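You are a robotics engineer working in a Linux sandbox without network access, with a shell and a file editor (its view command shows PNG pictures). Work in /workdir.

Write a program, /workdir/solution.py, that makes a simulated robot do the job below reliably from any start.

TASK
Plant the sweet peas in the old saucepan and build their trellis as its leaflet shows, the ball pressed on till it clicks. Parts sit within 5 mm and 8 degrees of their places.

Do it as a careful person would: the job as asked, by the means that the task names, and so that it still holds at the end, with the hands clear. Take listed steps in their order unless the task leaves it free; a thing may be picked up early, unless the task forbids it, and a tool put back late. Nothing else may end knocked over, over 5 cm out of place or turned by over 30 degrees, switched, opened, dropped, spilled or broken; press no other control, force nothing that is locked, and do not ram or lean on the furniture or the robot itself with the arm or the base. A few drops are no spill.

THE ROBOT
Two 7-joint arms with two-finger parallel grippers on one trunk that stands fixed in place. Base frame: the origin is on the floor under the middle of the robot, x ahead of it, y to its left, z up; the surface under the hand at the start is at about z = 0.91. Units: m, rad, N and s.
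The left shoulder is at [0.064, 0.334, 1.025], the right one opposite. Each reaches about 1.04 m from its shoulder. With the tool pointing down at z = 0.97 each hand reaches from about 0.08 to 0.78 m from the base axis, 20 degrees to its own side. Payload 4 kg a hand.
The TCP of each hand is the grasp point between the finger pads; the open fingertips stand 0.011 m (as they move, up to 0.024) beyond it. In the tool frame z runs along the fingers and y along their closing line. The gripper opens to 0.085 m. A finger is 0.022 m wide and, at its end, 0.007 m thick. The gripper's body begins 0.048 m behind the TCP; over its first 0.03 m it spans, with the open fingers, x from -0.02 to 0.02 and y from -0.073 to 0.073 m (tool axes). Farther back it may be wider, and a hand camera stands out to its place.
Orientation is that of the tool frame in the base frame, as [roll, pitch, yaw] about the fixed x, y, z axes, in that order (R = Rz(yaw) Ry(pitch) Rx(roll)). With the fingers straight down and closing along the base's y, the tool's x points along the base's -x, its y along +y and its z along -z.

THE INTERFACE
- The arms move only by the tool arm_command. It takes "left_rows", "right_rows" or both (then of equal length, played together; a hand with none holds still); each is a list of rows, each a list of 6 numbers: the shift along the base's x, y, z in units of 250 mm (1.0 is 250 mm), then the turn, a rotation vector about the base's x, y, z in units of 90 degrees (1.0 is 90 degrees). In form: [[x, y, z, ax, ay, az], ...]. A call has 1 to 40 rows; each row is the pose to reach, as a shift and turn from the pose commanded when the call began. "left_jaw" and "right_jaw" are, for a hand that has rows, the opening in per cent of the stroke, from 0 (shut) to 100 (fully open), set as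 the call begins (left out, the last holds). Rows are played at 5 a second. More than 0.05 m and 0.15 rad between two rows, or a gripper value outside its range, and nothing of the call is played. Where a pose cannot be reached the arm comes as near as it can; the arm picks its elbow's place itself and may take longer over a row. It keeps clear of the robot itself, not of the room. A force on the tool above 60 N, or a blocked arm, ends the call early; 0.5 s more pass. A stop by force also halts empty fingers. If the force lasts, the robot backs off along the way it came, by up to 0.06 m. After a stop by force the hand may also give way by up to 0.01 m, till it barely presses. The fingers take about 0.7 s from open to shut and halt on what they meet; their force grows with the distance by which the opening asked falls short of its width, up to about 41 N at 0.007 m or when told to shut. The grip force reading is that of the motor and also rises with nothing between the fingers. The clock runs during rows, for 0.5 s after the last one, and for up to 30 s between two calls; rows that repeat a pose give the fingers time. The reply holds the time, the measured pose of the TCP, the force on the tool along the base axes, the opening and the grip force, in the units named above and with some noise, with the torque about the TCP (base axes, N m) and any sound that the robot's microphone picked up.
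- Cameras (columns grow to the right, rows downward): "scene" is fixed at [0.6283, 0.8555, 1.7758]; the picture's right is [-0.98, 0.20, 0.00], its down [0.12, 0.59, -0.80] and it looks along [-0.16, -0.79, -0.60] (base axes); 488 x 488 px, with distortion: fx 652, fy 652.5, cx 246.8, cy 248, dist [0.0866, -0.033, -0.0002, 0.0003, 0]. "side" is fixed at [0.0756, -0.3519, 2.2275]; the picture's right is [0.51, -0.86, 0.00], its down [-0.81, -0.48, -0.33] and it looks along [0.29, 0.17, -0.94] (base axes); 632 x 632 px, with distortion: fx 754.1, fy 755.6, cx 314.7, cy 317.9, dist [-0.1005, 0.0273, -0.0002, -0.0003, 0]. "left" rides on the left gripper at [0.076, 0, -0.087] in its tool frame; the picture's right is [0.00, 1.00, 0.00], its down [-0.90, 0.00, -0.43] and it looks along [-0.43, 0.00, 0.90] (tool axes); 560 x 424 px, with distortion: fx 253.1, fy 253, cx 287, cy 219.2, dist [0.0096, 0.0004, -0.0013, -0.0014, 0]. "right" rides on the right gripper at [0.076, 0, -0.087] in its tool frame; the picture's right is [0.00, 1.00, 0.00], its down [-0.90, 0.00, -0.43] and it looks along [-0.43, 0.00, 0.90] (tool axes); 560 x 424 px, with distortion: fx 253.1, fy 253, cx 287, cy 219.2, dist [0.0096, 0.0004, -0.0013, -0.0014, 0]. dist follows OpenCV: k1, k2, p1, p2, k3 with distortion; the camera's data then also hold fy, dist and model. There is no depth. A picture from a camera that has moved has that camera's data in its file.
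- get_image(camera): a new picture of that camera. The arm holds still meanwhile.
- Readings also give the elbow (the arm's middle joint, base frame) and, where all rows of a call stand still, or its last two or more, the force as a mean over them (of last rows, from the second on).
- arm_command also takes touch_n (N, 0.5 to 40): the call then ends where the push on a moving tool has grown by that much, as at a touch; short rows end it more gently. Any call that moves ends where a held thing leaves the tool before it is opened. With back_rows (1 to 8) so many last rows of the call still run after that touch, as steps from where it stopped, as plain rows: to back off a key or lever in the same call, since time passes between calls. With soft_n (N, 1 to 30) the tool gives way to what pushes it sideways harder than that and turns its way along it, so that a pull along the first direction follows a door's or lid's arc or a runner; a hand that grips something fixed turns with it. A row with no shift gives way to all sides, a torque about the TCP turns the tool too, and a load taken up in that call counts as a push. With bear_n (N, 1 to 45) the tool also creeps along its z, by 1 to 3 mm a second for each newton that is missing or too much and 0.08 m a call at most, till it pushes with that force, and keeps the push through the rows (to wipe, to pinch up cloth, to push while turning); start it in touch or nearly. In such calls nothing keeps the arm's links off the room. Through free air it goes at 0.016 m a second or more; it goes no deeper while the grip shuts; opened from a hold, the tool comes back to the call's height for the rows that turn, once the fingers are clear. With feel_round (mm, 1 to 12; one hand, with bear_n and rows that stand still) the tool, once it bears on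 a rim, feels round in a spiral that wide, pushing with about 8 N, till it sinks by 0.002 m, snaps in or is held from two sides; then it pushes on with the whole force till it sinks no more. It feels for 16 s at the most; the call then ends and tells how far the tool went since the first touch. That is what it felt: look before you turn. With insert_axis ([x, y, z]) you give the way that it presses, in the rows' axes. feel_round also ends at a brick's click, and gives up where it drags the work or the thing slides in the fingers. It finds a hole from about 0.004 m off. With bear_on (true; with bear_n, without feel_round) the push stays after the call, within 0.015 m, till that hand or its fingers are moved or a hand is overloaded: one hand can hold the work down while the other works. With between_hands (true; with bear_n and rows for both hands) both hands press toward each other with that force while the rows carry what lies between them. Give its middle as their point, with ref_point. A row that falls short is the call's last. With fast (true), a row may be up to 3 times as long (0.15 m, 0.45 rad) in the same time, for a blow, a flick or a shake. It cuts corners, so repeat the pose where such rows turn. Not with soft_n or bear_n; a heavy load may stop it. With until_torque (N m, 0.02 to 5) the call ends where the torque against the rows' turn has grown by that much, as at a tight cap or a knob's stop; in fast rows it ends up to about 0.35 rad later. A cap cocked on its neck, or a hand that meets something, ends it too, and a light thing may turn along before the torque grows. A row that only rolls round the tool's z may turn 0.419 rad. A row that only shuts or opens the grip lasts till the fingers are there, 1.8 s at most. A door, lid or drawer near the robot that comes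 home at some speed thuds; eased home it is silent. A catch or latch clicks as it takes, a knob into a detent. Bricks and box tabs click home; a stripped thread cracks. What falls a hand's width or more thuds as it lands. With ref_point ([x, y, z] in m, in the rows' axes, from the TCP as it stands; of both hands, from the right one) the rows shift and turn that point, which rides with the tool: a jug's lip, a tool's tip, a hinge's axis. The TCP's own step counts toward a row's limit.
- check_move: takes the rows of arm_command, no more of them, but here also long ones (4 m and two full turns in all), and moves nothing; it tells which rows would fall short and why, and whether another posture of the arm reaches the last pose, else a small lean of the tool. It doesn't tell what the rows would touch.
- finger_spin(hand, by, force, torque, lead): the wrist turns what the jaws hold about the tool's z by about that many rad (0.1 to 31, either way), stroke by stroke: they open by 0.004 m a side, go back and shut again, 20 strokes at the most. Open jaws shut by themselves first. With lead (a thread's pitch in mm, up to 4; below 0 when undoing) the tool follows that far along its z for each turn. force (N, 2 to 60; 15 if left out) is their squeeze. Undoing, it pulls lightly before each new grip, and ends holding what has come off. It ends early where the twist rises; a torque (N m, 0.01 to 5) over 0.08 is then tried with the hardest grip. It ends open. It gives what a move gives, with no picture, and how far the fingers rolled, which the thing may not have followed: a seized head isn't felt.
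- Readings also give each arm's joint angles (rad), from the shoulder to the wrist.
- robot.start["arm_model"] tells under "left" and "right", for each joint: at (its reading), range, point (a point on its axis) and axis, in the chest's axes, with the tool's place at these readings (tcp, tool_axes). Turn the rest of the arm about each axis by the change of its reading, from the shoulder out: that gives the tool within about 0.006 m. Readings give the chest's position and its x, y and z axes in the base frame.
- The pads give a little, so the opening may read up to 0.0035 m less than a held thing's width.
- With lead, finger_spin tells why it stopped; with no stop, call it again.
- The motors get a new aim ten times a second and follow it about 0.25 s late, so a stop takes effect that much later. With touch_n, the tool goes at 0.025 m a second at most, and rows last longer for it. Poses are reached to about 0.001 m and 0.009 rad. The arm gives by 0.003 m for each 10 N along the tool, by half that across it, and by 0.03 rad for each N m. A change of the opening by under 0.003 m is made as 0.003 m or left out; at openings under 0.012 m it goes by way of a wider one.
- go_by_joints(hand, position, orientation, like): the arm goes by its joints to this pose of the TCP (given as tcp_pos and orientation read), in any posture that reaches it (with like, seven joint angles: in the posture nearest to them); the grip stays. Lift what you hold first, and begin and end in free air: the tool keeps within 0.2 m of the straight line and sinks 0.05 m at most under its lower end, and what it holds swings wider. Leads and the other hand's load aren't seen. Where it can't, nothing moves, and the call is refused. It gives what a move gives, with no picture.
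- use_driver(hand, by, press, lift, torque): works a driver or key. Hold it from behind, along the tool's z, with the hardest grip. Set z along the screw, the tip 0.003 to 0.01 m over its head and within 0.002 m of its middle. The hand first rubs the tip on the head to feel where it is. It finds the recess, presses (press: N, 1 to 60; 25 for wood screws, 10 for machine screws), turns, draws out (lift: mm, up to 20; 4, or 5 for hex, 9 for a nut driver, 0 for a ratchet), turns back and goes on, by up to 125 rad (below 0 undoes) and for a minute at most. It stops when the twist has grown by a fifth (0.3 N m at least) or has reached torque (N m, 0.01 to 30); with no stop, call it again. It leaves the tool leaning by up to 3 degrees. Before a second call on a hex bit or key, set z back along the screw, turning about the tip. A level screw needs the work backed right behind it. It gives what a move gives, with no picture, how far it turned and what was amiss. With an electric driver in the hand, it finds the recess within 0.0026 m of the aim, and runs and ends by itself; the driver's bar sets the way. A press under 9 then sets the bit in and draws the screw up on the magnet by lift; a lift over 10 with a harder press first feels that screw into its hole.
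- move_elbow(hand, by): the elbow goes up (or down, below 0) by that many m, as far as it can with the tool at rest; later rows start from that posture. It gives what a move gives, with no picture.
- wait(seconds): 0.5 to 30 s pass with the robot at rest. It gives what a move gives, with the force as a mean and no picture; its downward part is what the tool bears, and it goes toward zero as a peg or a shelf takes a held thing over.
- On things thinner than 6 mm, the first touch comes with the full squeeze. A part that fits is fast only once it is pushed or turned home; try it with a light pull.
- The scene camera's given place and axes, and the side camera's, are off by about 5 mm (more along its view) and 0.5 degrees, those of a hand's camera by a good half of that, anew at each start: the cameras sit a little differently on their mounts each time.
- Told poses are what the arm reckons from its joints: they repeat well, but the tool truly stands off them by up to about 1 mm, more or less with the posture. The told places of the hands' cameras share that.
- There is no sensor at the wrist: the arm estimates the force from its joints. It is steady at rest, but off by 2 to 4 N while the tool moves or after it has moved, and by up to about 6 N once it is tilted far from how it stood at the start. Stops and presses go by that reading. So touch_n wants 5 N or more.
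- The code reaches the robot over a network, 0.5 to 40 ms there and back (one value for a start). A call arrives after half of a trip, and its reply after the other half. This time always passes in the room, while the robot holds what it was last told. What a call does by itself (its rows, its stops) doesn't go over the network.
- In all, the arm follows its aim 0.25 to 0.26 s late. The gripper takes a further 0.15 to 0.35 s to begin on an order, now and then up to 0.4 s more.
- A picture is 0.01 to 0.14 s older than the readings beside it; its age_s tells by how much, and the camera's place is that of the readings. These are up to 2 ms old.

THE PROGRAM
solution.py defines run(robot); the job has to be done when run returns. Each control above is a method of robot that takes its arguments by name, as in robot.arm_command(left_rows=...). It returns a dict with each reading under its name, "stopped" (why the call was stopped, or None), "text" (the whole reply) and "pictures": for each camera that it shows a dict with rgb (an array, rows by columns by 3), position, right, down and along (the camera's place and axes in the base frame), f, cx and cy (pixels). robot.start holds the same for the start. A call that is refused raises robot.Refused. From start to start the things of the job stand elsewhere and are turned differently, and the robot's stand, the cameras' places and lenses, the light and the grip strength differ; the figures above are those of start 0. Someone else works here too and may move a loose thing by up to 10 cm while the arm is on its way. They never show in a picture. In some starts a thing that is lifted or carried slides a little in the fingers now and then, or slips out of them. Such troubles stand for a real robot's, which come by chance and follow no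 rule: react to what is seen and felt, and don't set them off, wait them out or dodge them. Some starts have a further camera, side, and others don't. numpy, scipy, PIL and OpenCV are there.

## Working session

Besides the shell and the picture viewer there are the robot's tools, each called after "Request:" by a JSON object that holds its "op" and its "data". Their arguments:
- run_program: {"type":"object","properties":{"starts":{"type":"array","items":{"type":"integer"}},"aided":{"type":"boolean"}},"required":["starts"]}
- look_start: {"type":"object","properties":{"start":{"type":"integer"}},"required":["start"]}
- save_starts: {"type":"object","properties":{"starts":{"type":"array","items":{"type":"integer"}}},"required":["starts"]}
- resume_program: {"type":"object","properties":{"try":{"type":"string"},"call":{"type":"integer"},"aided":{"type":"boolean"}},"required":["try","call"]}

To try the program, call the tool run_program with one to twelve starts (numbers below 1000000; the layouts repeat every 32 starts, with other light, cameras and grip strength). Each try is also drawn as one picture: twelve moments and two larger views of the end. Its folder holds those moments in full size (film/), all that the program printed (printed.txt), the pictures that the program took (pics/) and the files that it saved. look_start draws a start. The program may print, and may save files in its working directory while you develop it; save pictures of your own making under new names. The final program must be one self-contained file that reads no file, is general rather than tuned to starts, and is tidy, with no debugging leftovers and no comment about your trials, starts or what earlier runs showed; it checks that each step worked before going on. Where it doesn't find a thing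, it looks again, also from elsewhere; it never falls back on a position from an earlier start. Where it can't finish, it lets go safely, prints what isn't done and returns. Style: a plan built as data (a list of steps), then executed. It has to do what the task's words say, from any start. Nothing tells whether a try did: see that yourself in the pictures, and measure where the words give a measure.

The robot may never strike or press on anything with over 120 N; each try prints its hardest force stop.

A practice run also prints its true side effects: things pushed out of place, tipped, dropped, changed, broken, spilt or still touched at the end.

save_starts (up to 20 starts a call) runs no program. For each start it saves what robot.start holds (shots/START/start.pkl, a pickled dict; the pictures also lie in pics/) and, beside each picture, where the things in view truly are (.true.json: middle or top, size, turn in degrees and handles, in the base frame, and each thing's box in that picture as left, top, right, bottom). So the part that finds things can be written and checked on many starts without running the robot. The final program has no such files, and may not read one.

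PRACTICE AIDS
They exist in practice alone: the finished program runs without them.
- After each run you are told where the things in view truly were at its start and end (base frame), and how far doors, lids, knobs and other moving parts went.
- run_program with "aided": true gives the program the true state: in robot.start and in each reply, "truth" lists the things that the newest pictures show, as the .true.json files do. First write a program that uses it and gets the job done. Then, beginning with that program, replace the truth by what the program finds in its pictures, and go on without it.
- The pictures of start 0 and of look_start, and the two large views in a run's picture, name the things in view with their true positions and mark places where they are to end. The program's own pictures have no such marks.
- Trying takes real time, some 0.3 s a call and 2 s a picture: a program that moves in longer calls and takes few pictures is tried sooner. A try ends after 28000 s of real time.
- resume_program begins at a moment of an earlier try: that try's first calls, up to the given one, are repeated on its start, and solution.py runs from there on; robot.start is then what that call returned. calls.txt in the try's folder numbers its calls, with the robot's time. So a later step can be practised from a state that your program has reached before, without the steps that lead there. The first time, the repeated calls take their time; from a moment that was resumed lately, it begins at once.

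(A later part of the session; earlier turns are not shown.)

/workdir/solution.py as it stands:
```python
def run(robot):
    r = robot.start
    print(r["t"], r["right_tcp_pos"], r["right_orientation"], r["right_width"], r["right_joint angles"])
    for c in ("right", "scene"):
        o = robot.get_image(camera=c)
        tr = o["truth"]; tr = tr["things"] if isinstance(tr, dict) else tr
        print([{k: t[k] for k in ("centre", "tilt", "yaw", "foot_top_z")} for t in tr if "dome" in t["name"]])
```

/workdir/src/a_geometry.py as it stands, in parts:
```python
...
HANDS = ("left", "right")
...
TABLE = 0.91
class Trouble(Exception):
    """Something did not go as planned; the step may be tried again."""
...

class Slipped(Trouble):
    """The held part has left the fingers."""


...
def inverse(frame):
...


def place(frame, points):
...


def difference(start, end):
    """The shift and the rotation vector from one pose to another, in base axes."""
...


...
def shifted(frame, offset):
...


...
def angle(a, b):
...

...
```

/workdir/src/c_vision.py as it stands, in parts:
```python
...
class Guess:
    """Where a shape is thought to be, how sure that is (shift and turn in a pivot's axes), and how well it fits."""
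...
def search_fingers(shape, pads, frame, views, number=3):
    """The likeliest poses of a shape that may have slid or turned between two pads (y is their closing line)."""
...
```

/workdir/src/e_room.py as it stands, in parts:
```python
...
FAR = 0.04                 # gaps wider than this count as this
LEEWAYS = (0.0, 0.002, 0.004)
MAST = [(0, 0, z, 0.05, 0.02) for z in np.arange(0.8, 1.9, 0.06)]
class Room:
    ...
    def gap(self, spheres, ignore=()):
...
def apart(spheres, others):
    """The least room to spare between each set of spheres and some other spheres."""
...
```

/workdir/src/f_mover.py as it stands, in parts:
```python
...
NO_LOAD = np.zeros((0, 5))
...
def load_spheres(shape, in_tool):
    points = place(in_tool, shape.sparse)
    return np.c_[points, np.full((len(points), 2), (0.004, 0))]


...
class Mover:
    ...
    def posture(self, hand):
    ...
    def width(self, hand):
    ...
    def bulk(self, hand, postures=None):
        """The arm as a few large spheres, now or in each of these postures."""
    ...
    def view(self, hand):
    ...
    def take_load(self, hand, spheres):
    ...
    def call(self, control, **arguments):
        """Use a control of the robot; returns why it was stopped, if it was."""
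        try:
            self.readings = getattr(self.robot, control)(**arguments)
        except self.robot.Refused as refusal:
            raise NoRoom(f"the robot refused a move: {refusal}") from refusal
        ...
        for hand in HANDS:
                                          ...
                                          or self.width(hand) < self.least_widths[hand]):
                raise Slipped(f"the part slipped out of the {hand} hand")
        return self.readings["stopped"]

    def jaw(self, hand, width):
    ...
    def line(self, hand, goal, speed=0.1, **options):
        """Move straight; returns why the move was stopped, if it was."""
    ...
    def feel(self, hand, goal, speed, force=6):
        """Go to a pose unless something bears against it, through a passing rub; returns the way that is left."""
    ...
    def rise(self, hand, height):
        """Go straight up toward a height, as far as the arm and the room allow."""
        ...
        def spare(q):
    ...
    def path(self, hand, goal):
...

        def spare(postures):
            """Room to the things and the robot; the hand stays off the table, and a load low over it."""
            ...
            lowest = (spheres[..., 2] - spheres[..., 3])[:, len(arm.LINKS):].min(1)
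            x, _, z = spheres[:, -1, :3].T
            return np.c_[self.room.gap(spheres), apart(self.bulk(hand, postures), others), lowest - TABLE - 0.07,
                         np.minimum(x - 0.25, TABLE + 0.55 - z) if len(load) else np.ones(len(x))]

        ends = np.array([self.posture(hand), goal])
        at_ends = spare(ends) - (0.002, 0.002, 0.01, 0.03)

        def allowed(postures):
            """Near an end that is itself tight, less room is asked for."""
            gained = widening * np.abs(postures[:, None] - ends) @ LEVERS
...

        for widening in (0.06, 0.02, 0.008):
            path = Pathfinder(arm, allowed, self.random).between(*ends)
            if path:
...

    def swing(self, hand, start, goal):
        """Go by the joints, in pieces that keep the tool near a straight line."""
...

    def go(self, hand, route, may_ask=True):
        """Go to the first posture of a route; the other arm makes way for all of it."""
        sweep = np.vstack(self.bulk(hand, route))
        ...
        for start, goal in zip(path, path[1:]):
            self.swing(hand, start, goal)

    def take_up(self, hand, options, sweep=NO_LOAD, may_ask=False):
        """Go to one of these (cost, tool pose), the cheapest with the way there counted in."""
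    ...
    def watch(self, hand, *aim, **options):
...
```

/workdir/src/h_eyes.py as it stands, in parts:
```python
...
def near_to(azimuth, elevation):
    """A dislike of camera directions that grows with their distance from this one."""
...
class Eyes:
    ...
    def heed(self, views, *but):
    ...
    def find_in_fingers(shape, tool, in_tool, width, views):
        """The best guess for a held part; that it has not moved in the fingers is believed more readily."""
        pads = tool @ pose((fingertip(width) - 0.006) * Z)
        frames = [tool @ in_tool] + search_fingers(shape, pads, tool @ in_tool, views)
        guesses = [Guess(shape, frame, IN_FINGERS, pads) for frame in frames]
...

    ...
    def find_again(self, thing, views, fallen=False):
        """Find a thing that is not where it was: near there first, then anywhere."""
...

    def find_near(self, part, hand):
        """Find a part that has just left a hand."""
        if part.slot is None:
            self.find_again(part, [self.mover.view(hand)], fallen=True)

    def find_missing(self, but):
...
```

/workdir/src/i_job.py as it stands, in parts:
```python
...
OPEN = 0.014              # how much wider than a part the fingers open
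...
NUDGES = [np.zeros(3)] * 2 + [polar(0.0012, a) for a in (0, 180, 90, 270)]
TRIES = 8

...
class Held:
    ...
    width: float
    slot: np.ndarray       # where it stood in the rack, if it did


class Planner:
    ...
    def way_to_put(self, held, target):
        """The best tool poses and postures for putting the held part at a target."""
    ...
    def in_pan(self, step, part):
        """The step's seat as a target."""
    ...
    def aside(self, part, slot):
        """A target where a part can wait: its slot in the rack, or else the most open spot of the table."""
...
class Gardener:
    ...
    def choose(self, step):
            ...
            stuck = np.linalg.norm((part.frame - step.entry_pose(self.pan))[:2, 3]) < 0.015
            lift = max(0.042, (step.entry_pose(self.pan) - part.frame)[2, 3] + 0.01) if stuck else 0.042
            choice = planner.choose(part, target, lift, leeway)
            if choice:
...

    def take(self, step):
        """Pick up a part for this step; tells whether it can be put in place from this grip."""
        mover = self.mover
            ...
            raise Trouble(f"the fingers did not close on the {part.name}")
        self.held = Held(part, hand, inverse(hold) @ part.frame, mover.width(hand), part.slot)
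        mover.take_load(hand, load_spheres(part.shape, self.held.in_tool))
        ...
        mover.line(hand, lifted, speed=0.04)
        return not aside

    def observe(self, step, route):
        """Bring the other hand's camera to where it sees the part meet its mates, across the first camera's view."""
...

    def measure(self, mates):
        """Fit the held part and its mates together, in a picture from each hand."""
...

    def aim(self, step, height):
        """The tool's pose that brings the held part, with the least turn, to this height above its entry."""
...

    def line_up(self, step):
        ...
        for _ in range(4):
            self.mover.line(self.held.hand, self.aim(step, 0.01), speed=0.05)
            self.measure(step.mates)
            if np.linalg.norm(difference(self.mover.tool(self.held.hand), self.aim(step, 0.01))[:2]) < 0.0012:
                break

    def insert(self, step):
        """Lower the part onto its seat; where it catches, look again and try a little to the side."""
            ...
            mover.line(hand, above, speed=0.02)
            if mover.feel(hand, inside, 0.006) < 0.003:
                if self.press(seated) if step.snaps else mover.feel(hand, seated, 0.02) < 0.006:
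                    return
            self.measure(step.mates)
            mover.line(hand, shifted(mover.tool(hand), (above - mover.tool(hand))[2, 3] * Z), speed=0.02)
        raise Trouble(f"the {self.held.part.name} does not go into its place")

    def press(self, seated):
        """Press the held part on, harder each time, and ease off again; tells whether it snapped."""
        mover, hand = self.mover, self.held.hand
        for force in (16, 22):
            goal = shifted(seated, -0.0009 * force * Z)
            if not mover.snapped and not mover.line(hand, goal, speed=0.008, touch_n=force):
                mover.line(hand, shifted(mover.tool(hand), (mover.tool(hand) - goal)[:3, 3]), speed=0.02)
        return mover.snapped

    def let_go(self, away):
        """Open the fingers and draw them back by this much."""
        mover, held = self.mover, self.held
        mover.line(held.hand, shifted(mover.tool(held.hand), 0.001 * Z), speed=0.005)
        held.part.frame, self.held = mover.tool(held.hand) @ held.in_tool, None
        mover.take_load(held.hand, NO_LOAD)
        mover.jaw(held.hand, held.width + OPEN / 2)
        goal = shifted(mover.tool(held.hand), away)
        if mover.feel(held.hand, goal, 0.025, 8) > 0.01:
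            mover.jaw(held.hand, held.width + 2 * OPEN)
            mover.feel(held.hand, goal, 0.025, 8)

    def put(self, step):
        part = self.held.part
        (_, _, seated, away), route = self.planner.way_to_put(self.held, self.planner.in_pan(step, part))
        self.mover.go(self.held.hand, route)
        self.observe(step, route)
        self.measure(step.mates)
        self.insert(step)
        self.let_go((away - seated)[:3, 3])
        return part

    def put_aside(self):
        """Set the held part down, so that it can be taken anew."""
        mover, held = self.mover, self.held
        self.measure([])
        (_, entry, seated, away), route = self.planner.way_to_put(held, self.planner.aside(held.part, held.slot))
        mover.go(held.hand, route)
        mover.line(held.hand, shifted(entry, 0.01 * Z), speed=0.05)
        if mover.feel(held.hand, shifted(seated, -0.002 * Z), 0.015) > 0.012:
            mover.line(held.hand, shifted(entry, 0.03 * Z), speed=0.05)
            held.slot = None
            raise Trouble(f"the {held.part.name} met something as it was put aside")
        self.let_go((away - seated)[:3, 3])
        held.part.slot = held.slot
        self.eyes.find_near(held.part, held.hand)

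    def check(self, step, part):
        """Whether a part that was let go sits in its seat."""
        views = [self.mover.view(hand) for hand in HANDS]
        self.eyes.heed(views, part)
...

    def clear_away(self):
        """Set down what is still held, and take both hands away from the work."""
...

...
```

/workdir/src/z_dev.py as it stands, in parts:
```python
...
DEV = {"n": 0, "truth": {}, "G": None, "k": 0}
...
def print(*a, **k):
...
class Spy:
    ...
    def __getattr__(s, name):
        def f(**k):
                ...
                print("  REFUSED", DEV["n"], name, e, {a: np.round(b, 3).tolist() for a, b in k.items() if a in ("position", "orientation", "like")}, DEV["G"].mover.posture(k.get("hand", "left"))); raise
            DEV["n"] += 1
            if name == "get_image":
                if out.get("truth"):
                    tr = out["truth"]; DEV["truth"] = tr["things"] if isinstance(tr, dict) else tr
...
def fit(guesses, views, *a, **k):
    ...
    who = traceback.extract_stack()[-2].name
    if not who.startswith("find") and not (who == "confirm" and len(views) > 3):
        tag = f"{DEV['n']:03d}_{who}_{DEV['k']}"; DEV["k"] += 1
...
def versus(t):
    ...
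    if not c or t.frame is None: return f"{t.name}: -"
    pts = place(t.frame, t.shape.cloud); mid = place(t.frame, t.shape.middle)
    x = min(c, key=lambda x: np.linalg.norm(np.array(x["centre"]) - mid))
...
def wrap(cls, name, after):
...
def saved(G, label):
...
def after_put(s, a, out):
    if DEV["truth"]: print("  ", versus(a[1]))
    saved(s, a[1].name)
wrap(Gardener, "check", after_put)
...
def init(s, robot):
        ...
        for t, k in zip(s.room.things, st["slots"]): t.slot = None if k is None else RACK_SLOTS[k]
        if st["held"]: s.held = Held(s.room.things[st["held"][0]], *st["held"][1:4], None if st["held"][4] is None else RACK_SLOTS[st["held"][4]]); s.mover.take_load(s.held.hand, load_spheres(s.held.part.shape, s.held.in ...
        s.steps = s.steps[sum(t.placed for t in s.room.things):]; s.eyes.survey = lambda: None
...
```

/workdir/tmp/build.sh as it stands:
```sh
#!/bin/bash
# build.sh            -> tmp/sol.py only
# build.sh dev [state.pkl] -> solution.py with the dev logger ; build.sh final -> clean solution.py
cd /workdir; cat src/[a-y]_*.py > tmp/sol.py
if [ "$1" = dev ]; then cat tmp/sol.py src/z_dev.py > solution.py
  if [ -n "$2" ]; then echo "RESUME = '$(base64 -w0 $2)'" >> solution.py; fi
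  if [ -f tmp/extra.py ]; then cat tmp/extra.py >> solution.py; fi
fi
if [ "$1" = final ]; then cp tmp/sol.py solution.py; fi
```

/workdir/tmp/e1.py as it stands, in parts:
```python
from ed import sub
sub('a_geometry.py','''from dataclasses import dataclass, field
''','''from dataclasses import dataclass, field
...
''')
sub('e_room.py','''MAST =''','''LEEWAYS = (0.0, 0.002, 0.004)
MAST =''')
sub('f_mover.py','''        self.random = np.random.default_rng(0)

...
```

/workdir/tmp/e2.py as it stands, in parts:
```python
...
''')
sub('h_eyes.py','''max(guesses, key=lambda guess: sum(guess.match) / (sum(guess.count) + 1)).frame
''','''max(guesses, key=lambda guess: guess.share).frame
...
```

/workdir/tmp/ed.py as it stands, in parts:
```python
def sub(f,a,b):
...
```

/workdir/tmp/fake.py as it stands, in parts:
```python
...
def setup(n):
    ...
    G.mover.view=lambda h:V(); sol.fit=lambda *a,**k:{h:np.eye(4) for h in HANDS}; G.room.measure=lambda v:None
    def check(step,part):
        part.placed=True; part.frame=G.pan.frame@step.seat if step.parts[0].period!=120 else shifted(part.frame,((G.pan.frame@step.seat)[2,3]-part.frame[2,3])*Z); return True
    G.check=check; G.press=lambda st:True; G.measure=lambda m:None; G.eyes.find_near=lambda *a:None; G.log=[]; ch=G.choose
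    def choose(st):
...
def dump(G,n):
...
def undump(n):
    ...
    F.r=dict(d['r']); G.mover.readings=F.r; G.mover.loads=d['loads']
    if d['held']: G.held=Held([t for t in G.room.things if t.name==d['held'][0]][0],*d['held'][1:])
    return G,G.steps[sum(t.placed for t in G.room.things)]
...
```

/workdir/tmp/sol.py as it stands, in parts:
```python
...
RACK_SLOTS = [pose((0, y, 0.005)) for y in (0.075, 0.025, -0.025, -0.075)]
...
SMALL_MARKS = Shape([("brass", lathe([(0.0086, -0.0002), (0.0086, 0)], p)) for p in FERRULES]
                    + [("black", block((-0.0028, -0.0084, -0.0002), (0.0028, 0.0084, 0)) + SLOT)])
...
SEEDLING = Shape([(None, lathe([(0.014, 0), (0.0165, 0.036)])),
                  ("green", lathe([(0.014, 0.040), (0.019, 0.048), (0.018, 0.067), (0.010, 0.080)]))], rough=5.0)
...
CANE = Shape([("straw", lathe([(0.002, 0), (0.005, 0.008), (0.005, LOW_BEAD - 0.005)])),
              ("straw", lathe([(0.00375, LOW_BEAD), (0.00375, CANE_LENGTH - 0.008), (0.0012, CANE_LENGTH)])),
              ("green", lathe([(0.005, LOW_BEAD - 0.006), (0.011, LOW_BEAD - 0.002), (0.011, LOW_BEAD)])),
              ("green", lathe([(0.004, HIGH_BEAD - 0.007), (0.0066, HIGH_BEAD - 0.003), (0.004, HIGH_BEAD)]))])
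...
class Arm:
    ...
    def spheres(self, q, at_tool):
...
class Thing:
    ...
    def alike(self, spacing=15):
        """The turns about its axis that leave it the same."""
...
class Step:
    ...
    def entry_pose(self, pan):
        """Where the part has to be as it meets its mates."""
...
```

```bash
cd /workdir/tmp; cat > e3.py <<'E'
from ed import sub
sub('a_geometry.py','''class Slipped(Trouble):''','''class Moved(Trouble):
    """Something is not where it was, so the way has to be planned anew."""


class Slipped(Trouble):''')
sub('h_eyes.py','''[tool @ in_tool] + search_fingers(shape, pads, tool @ in_tool, views)''','''[tool @ in_tool] + (search_fingers(shape, pads, tool @ in_tool, views) if shape is not SEEDLING else [])''')
sub('e_room.py','''LEEWAYS =''','''TABLE_DEPTH = 0.415        # from the table's front edge to the leaflet
LEEWAYS =''')
sub('f_mover.py','''            x, _, z = spheres[:, -1, :3].T
            return np.c_[self.room.gap(spheres), apart(self.bulk(hand, postures), others), lowest - TABLE - 0.07,
                         np.minimum(x - 0.25, TABLE + 0.55 - z) if len(load) else np.ones(len(x))]

        ends = np.array([self.posture(hand), goal])
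        at_ends = spare(ends) - (0.002, 0.002, 0.01, 0.03)
''','''            x, _, z = spheres[:, -len(load):, :3].mean(1).T
            return np.c_[self.room.gap(spheres), apart(self.bulk(hand, postures), others), lowest - TABLE - 0.07,
                         np.minimum(x - front, TABLE + 0.52 - z) if len(load) else np.ones(len(x))]
''')
sub('f_mover.py','''        for widening in (0.06, 0.02, 0.008):
''','''        ends = np.array([self.posture(hand), goal])
        for widening, inset in ((0.06, 0.06), (0.02, 0.02), (0.008, -0.06)):
            front = self.room.back - TABLE_DEPTH + inset
            at_ends = spare(ends) - (0.002, 0.002, 0.01, 0.02)
''')
sub('f_mover.py','''    def go(self, hand, route, may_ask=True):
        """Go to the first posture of a route; the other arm makes way for all of it."""''','''    def go(self, hand, route, may_ask=True, lookout=lambda: None):
        """Go to the first posture of a route, with a lookout before each leg; the other arm makes way for all of it."""''')
sub('f_mover.py','''            self.swing(hand, start, goal)

    def take_up''','''            lookout()
            self.swing(hand, start, goal)

    def take_up''')
sub('f_mover.py','''                raise Slipped(''','''                self.take_load(hand, NO_LOAD)
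                raise Slipped(''')
sub('f_mover.py','''np.full((len(points), 2), (0.004, 0))''','''np.full((len(points), 2), (0.004, 0.006))''')
s=open('/workdir/src/i_job.py').read()
a=s.index('    def measure(self, mates):'); b=s.index('    def aim(self, step, height):')
s=s[:a]+'''    def measure(self, mates=(), hands=HANDS):
        """Find the held part and its mates in new pictures; returns how each point of the part has moved."""
        held, views = self.held, [self.mover.view(hand) for hand in hands]
        tool, shape = self.mover.tool(held.hand), held.part.shape
        self.eyes.heed(views, *mates)
        part = self.eyes.find_in_fingers(shape, tool, held.in_tool, held.width, views)
        guesses = [Guess(mate.looks, mate.frame, (0.002, 0.002, 0.0005, *[0.002 if mate is self.pan else 0.015] * 2, 0.02))
                   for mate in mates]
        fit([part] + guesses, views)
        moves = place(part.frame, shape.sparse) - place(tool @ held.in_tool, shape.sparse)
        if len(hands) == 1 and (part.quality < 0.4 or np.linalg.norm(moves, axis=1).max() < 0.015):
            return 0 * moves
        if part.quality < 0.3:
            raise Trouble(f"the {held.part.name} cannot be made out in the fingers")
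        held.in_tool = inverse(tool) @ part.frame
        self.mover.loads[held.hand] = load_spheres(shape, held.in_tool)
        if mates and max(guess.quality for guess in guesses) < 0.2:
            self.eyes.find_again(self.pan, views)
            raise Moved("the saucepan was not where it had been")
        for mate, guess in zip(mates, guesses):
            mate.frame = guess.frame
        return moves

    def check_grip(self, mates=(), hands=HANDS):
        """Measure; if the part has slid in the fingers, lift it by as much as it has sunk and plan anew."""
        moves, hand = self.measure(mates, hands), self.held.hand
        if np.linalg.norm(moves, axis=1).max() > 0.007:
            self.mover.rise(hand, self.mover.tool(hand)[2, 3] - moves[:, 2].min())
            raise Moved(f"the {self.held.part.name} has slid in the fingers")

    def carry(self, target):
        """Bring the held part over a target, with an eye on the grip; returns the way down and the arm's route."""
        hand = self.held.hand
        tools, route = self.planner.way_to_put(self.held, target)
        self.mover.go(hand, route, lookout=partial(self.check_grip, hands=[hand]))
        return tools, route

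'''+s[b:]
s=s.replace('''speed=0.05)
            self.measure(step.mates)
''','''speed=0.05)
            self.check_grip(step.mates)
''')
a=s.index('            if mover.feel(hand, inside, 0.006) < 0.003:'); b=s.index('    def press(self, seated):')
s=s[:a]+'''            if mover.feel(hand, inside, 0.006) < 0.003:
                self.press(seated) if step.snaps else mover.feel(hand, seated, 0.02)
            if step.snaps and mover.snapped:
                return
            self.measure(step.mates)
            height = (mover.tool(hand) - self.aim(step, -step.entry))[2, 3]
            if not step.snaps and self.is_seated(step, self.held.part, mover.tool(hand) @ self.held.in_tool):
                return
            mover.line(hand, shifted(mover.tool(hand), (step.entry + 0.004 - height) * Z), speed=0.02)
        raise Trouble(f"the {self.held.part.name} does not go into its place")

    def is_seated(self, step, part, frame):
        seat = shifted(step.entry_pose(self.pan), -step.entry * Z)
        misses = [difference(seat @ same, frame) for same in part.alike(2)]
        miss = min(misses, key=lambda miss: np.linalg.norm(miss[3:]))
        return np.linalg.norm(miss[:3]) < (0.009 if part.shape is SEEDLING else 0.005) and np.linalg.norm(miss[3:]) < 0.14

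'''+s[b:]
s=s.replace('''harder each time, and ease off again; tells whether it snapped."""''','''harder each time till it snaps, and ease off again."""''').replace('''        return mover.snapped
''','')
s=s.replace('for force in (16, 22):','for force in (18, 24, 30):')
a=s.index('    def let_go(self, away):'); b=s.index('    def clear_away(self):')
s=s[:a]+'''    def let_go(self, away):
        """Open the fingers and draw them back by this much."""
        mover, held = self.mover, self.held
        mover.line(held.hand, shifted(mover.tool(held.hand), 0.001 * Z), speed=0.005)
        held.part.frame, self.held = mover.tool(held.hand) @ held.in_tool, None
        mover.take_load(held.hand, NO_LOAD)
        mover.jaw(held.hand, held.width + OPEN / 2)
        goal = shifted(mover.tool(held.hand), away)
        if mover.feel(held.hand, goal, 0.025, 8) > 0.01:
            mover.jaw(held.hand, held.width + 2 * OPEN)
            mover.feel(held.hand, goal, 0.025, 8)

    def put(self, step):
        """Bring the held part to its seat and leave it there."""
        (_, _, seated, away), route = self.carry(self.planner.in_pan(step, self.held.part))
        self.observe(step, route)
        self.check_grip(step.mates)
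        self.insert(step)
        self.let_go((away - seated)[:3, 3])

    def put_aside(self):
        """Set the held part down, so that it can be taken anew."""
        mover, held = self.mover, self.held
        (_, entry, seated, away), _ = self.carry(self.planner.aside(held.part, held.slot))
        self.check_grip(hands=[held.hand])
        mover.line(held.hand, shifted(entry, 0.015 * Z), speed=0.05)
        if mover.feel(held.hand, shifted(seated, -0.002 * Z), 0.015) > 0.015:
            mover.line(held.hand, shifted(entry, 0.03 * Z), speed=0.05)
            held.slot = None
            raise Trouble(f"the {held.part.name} met something as it was put aside")
        self.let_go((away - seated)[:3, 3])

    def check(self, step, part, hand):
        """See where a part that has left a hand has come to rest; tells whether that is its seat."""
        seat = shifted(step.entry_pose(self.pan), -step.entry * Z)
        if np.linalg.norm((part.frame - seat)[:2, 3]) < 0.02:
            same = max(part.alike(1), key=lambda same: np.trace(part.frame[:3, :3].T @ (seat @ same)[:3, :3]))
            if self.eyes.find_at(part, [seat @ same, part.frame]):
                part.placed = self.is_seated(step, part, part.frame)
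                if part.placed and part.shape is SEEDLING:
                    self.pan.looks = SMALL_MARKS
                return part.placed
        self.eyes.find_again(part, [self.mover.view(hand)], fallen=True)
        return False

    def attempt(self, step):
        """Take a part, unless one is held, and put it in its seat or aside; tells whether the step is done."""
        self.eyes.find_missing(self.held and self.held.part)
        try:
            if not self.held:
                self.take(step)
            held = self.held
            self.put_aside() if held.awkward else self.put(step)
        except Slipped:
            held = self.held
            print(f"The {held.part.name} has slipped out of the fingers.")
            self.let_go(np.zeros(3))
        return self.check(step, held.part, held.hand)

    def carry_out(self, step):
        """Do one step, and set right what goes wrong on the way."""
        for _ in range(TRIES):
            try:
                if self.attempt(step):
                    return
            except Trouble as trouble:
                print(f"Step '{step.name}': {trouble}.")
                if self.held and not isinstance(trouble, Moved):
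                    self.held.awkward = True
        raise Trouble(f"step '{step.name}' keeps failing")

'''+s[b:]
s=s.replace('''if it did
''','''if it did
    awkward: bool          # whether it has to be put aside and taken anew
''').replace('mover.width(hand), part.slot)','mover.width(hand), part.slot, aside)').replace('''        return not aside
''','').replace('''"""Pick up a part for this step; tells whether it can be put in place from this grip."""''','''"""Pick up a part for this step."""''').replace('TRIES = 8','TRIES = 12')
s=s.replace('''            lift = max(0.042, (step.entry_pose(self.pan) - part.frame)[2, 3] + 0.01) if stuck else 0.042
''','''            lift = max(0.065 if part.shape is CANE else 0.05, stuck * ((step.entry_pose(self.pan) - part.frame)[2, 3] + 0.01))
''')
open('/workdir/src/i_job.py','w').write(s)
sub('h_eyes.py','''    def find_near(self, part, hand):
        """Find a part that has just left a hand."""
        if part.slot is None:
            self.find_again(part, [self.mover.view(hand)], fallen=True)
''','''    def find_at(self, part, frames):
        """Find a part close to one of these poses, if need be with a look from elsewhere; tells whether it is there."""
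        views = [self.mover.view(hand) for hand in HANDS]
        for azimuth in (150, 210, None):
            self.heed(views, part)
            guesses = [Guess(part.looks, frame, (0.003, 0.003, 0.004, 0.04, 0.04, 0.05)) for frame in frames]
            for guess in guesses:
                fit([guess], views)
            best = max(guesses, key=lambda guess: guess.share + 0.05 * (guess is guesses[0]))
            if best.quality > 0.45:
                part.frame = best.frame
                return True
            if azimuth:
                views.append(self.mover.watch(HANDS[azimuth > 180], place(frames[0], part.shape.middle), 0.26,
                                              near_to(azimuth, 40), ignore=[part], may_ask=True))
        return False
''')
sub('z_dev.py','''None if st["held"][4] is None else RACK_SLOTS[st["held"][4]])''','''None if st["held"][4] is None else RACK_SLOTS[st["held"][4]], False)''')
sub('z_dev.py','''    if DEV["truth"]: print("  ", versus(a[1]))
    saved(s, a[1].name)''','''    if DEV["truth"]: print("  ", out, versus(a[1]))
    saved(s, a[1].name)
def after_measure(s, a, out):
    h = s.held; t = Thing(h.part.name, h.part.shape, 0, [], frame=s.mover.tool(h.hand) @ h.in_tool)
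    if DEV["truth"]: print(f"  grip #{DEV['n']} moved {1000 * np.linalg.norm(out, axis=1).max():.1f} mytilt {angle(t.frame[:3, 2], Z):.0f}", versus(t))
wrap(Gardener, "measure", after_measure)''')
sub('z_dev.py','''    if not who.startswith("find") and''','''    if (who == "find_at" or not who.startswith("find")) and''')
sub('z_dev.py','''            DEV["n"] += 1
''','''            DEV["n"] += 1
            with open("moves.pkl", "ab") as fh: pickle.dump((DEV["n"], name, k, {a: b for a, b in out.items() if a not in ("pictures", "text", "arm_model")}), fh)
''')
sub('z_dev.py','''pts = place(t.frame, t.shape.cloud); mid = place(t.frame, t.shape.middle)''','''pts = place(t.frame, t.shape.cloud); mid = (pts.min(0) + pts.max(0)) / 2''')
E
python e3.py; bash build.sh; python - <<'E'
s=open('fake.py').read()
s=s.replace("    def check(step,part):\n","    def check(step,part,hand):\n        if np.linalg.norm((part.frame-step.entry_pose(G.pan))[:2,3])>0.02: return False\n")
s=s.replace("G.press=lambda st:True; G.measure=lambda m:None; G.eyes.find_near=lambda *a:None;","G.press=lambda st:setattr(G.mover,'snapped',True); G.measure=lambda *a:np.zeros((1,3));")
s=s.replace("*d['held'][1:])","*d['held'][1:],False)")
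open('fake.py','w').write(s)
E
time bash dry.sh; cat f1.txt f2.txt | grep -v "^plant\|^survey" | awk '/^==/{print;next} /aside 1|lee 0\.|TROUBLE|Step|!!|While|Error|Traceback/{print; next} {match($0,/cpu ([0-9.]+)/,m); if (m[1]>8) print}' | cut -c1-190
```

```text
== 0 wall -0.499 back 0.665
stand the label in its slot    [right aside 0 lee 0.004 w 0.016 tilt 50 cost 1.5] cpu 7.8 sim 35 calls 22
== 1 wall -0.549 back 0.715
slide on the blue hoop         [left aside 1 lee 0 w 0.007 tilt 40 cost 1.0] [right aside 0 lee 0 w 0.0244 tilt 50 cost 0.0] cpu 19.7 sim 66 calls 38
== 2 wall -0.499 back 0.667
slide on the blue hoop         [left aside 0 lee 0.002 w 0.0244 tilt 40 cost 0.8] cpu 3.5 sim 46 calls 22
== 3 wall -0.599 back 0.719
== 4 wall -0.499 back 0.717
== 5 wall -0.499 back 0.669
== 6 wall -0.499 back 0.717
== 7 wall -0.549 back 0.665
== 8 wall -0.499 back 0.711
== 9 wall -0.499 back 0.715
== 10 wall -0.599 back 0.715
   !! line unreachable right -0.006422702489186527
== 11 wall -0.599 back 0.613
press on the ball              [right aside 1 lee 0 w 0.0395 tilt 90 cost 3.0] [right aside 0 lee 0 w 0.03 tilt 88 cost 0.9] cpu 6.4 sim 68 calls 38
== 12 wall -0.499 back 0.663
== 13 wall -0.499 back 0.675
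== 14 wall -0.499 back 0.667
== 15 wall -0.549 back 0.667
real	5m13.968s
user	10m2.205s
sys	0m0.639s
```

```bash
cd /workdir; bash tmp/build.sh dev
```

```text
(no output)
```

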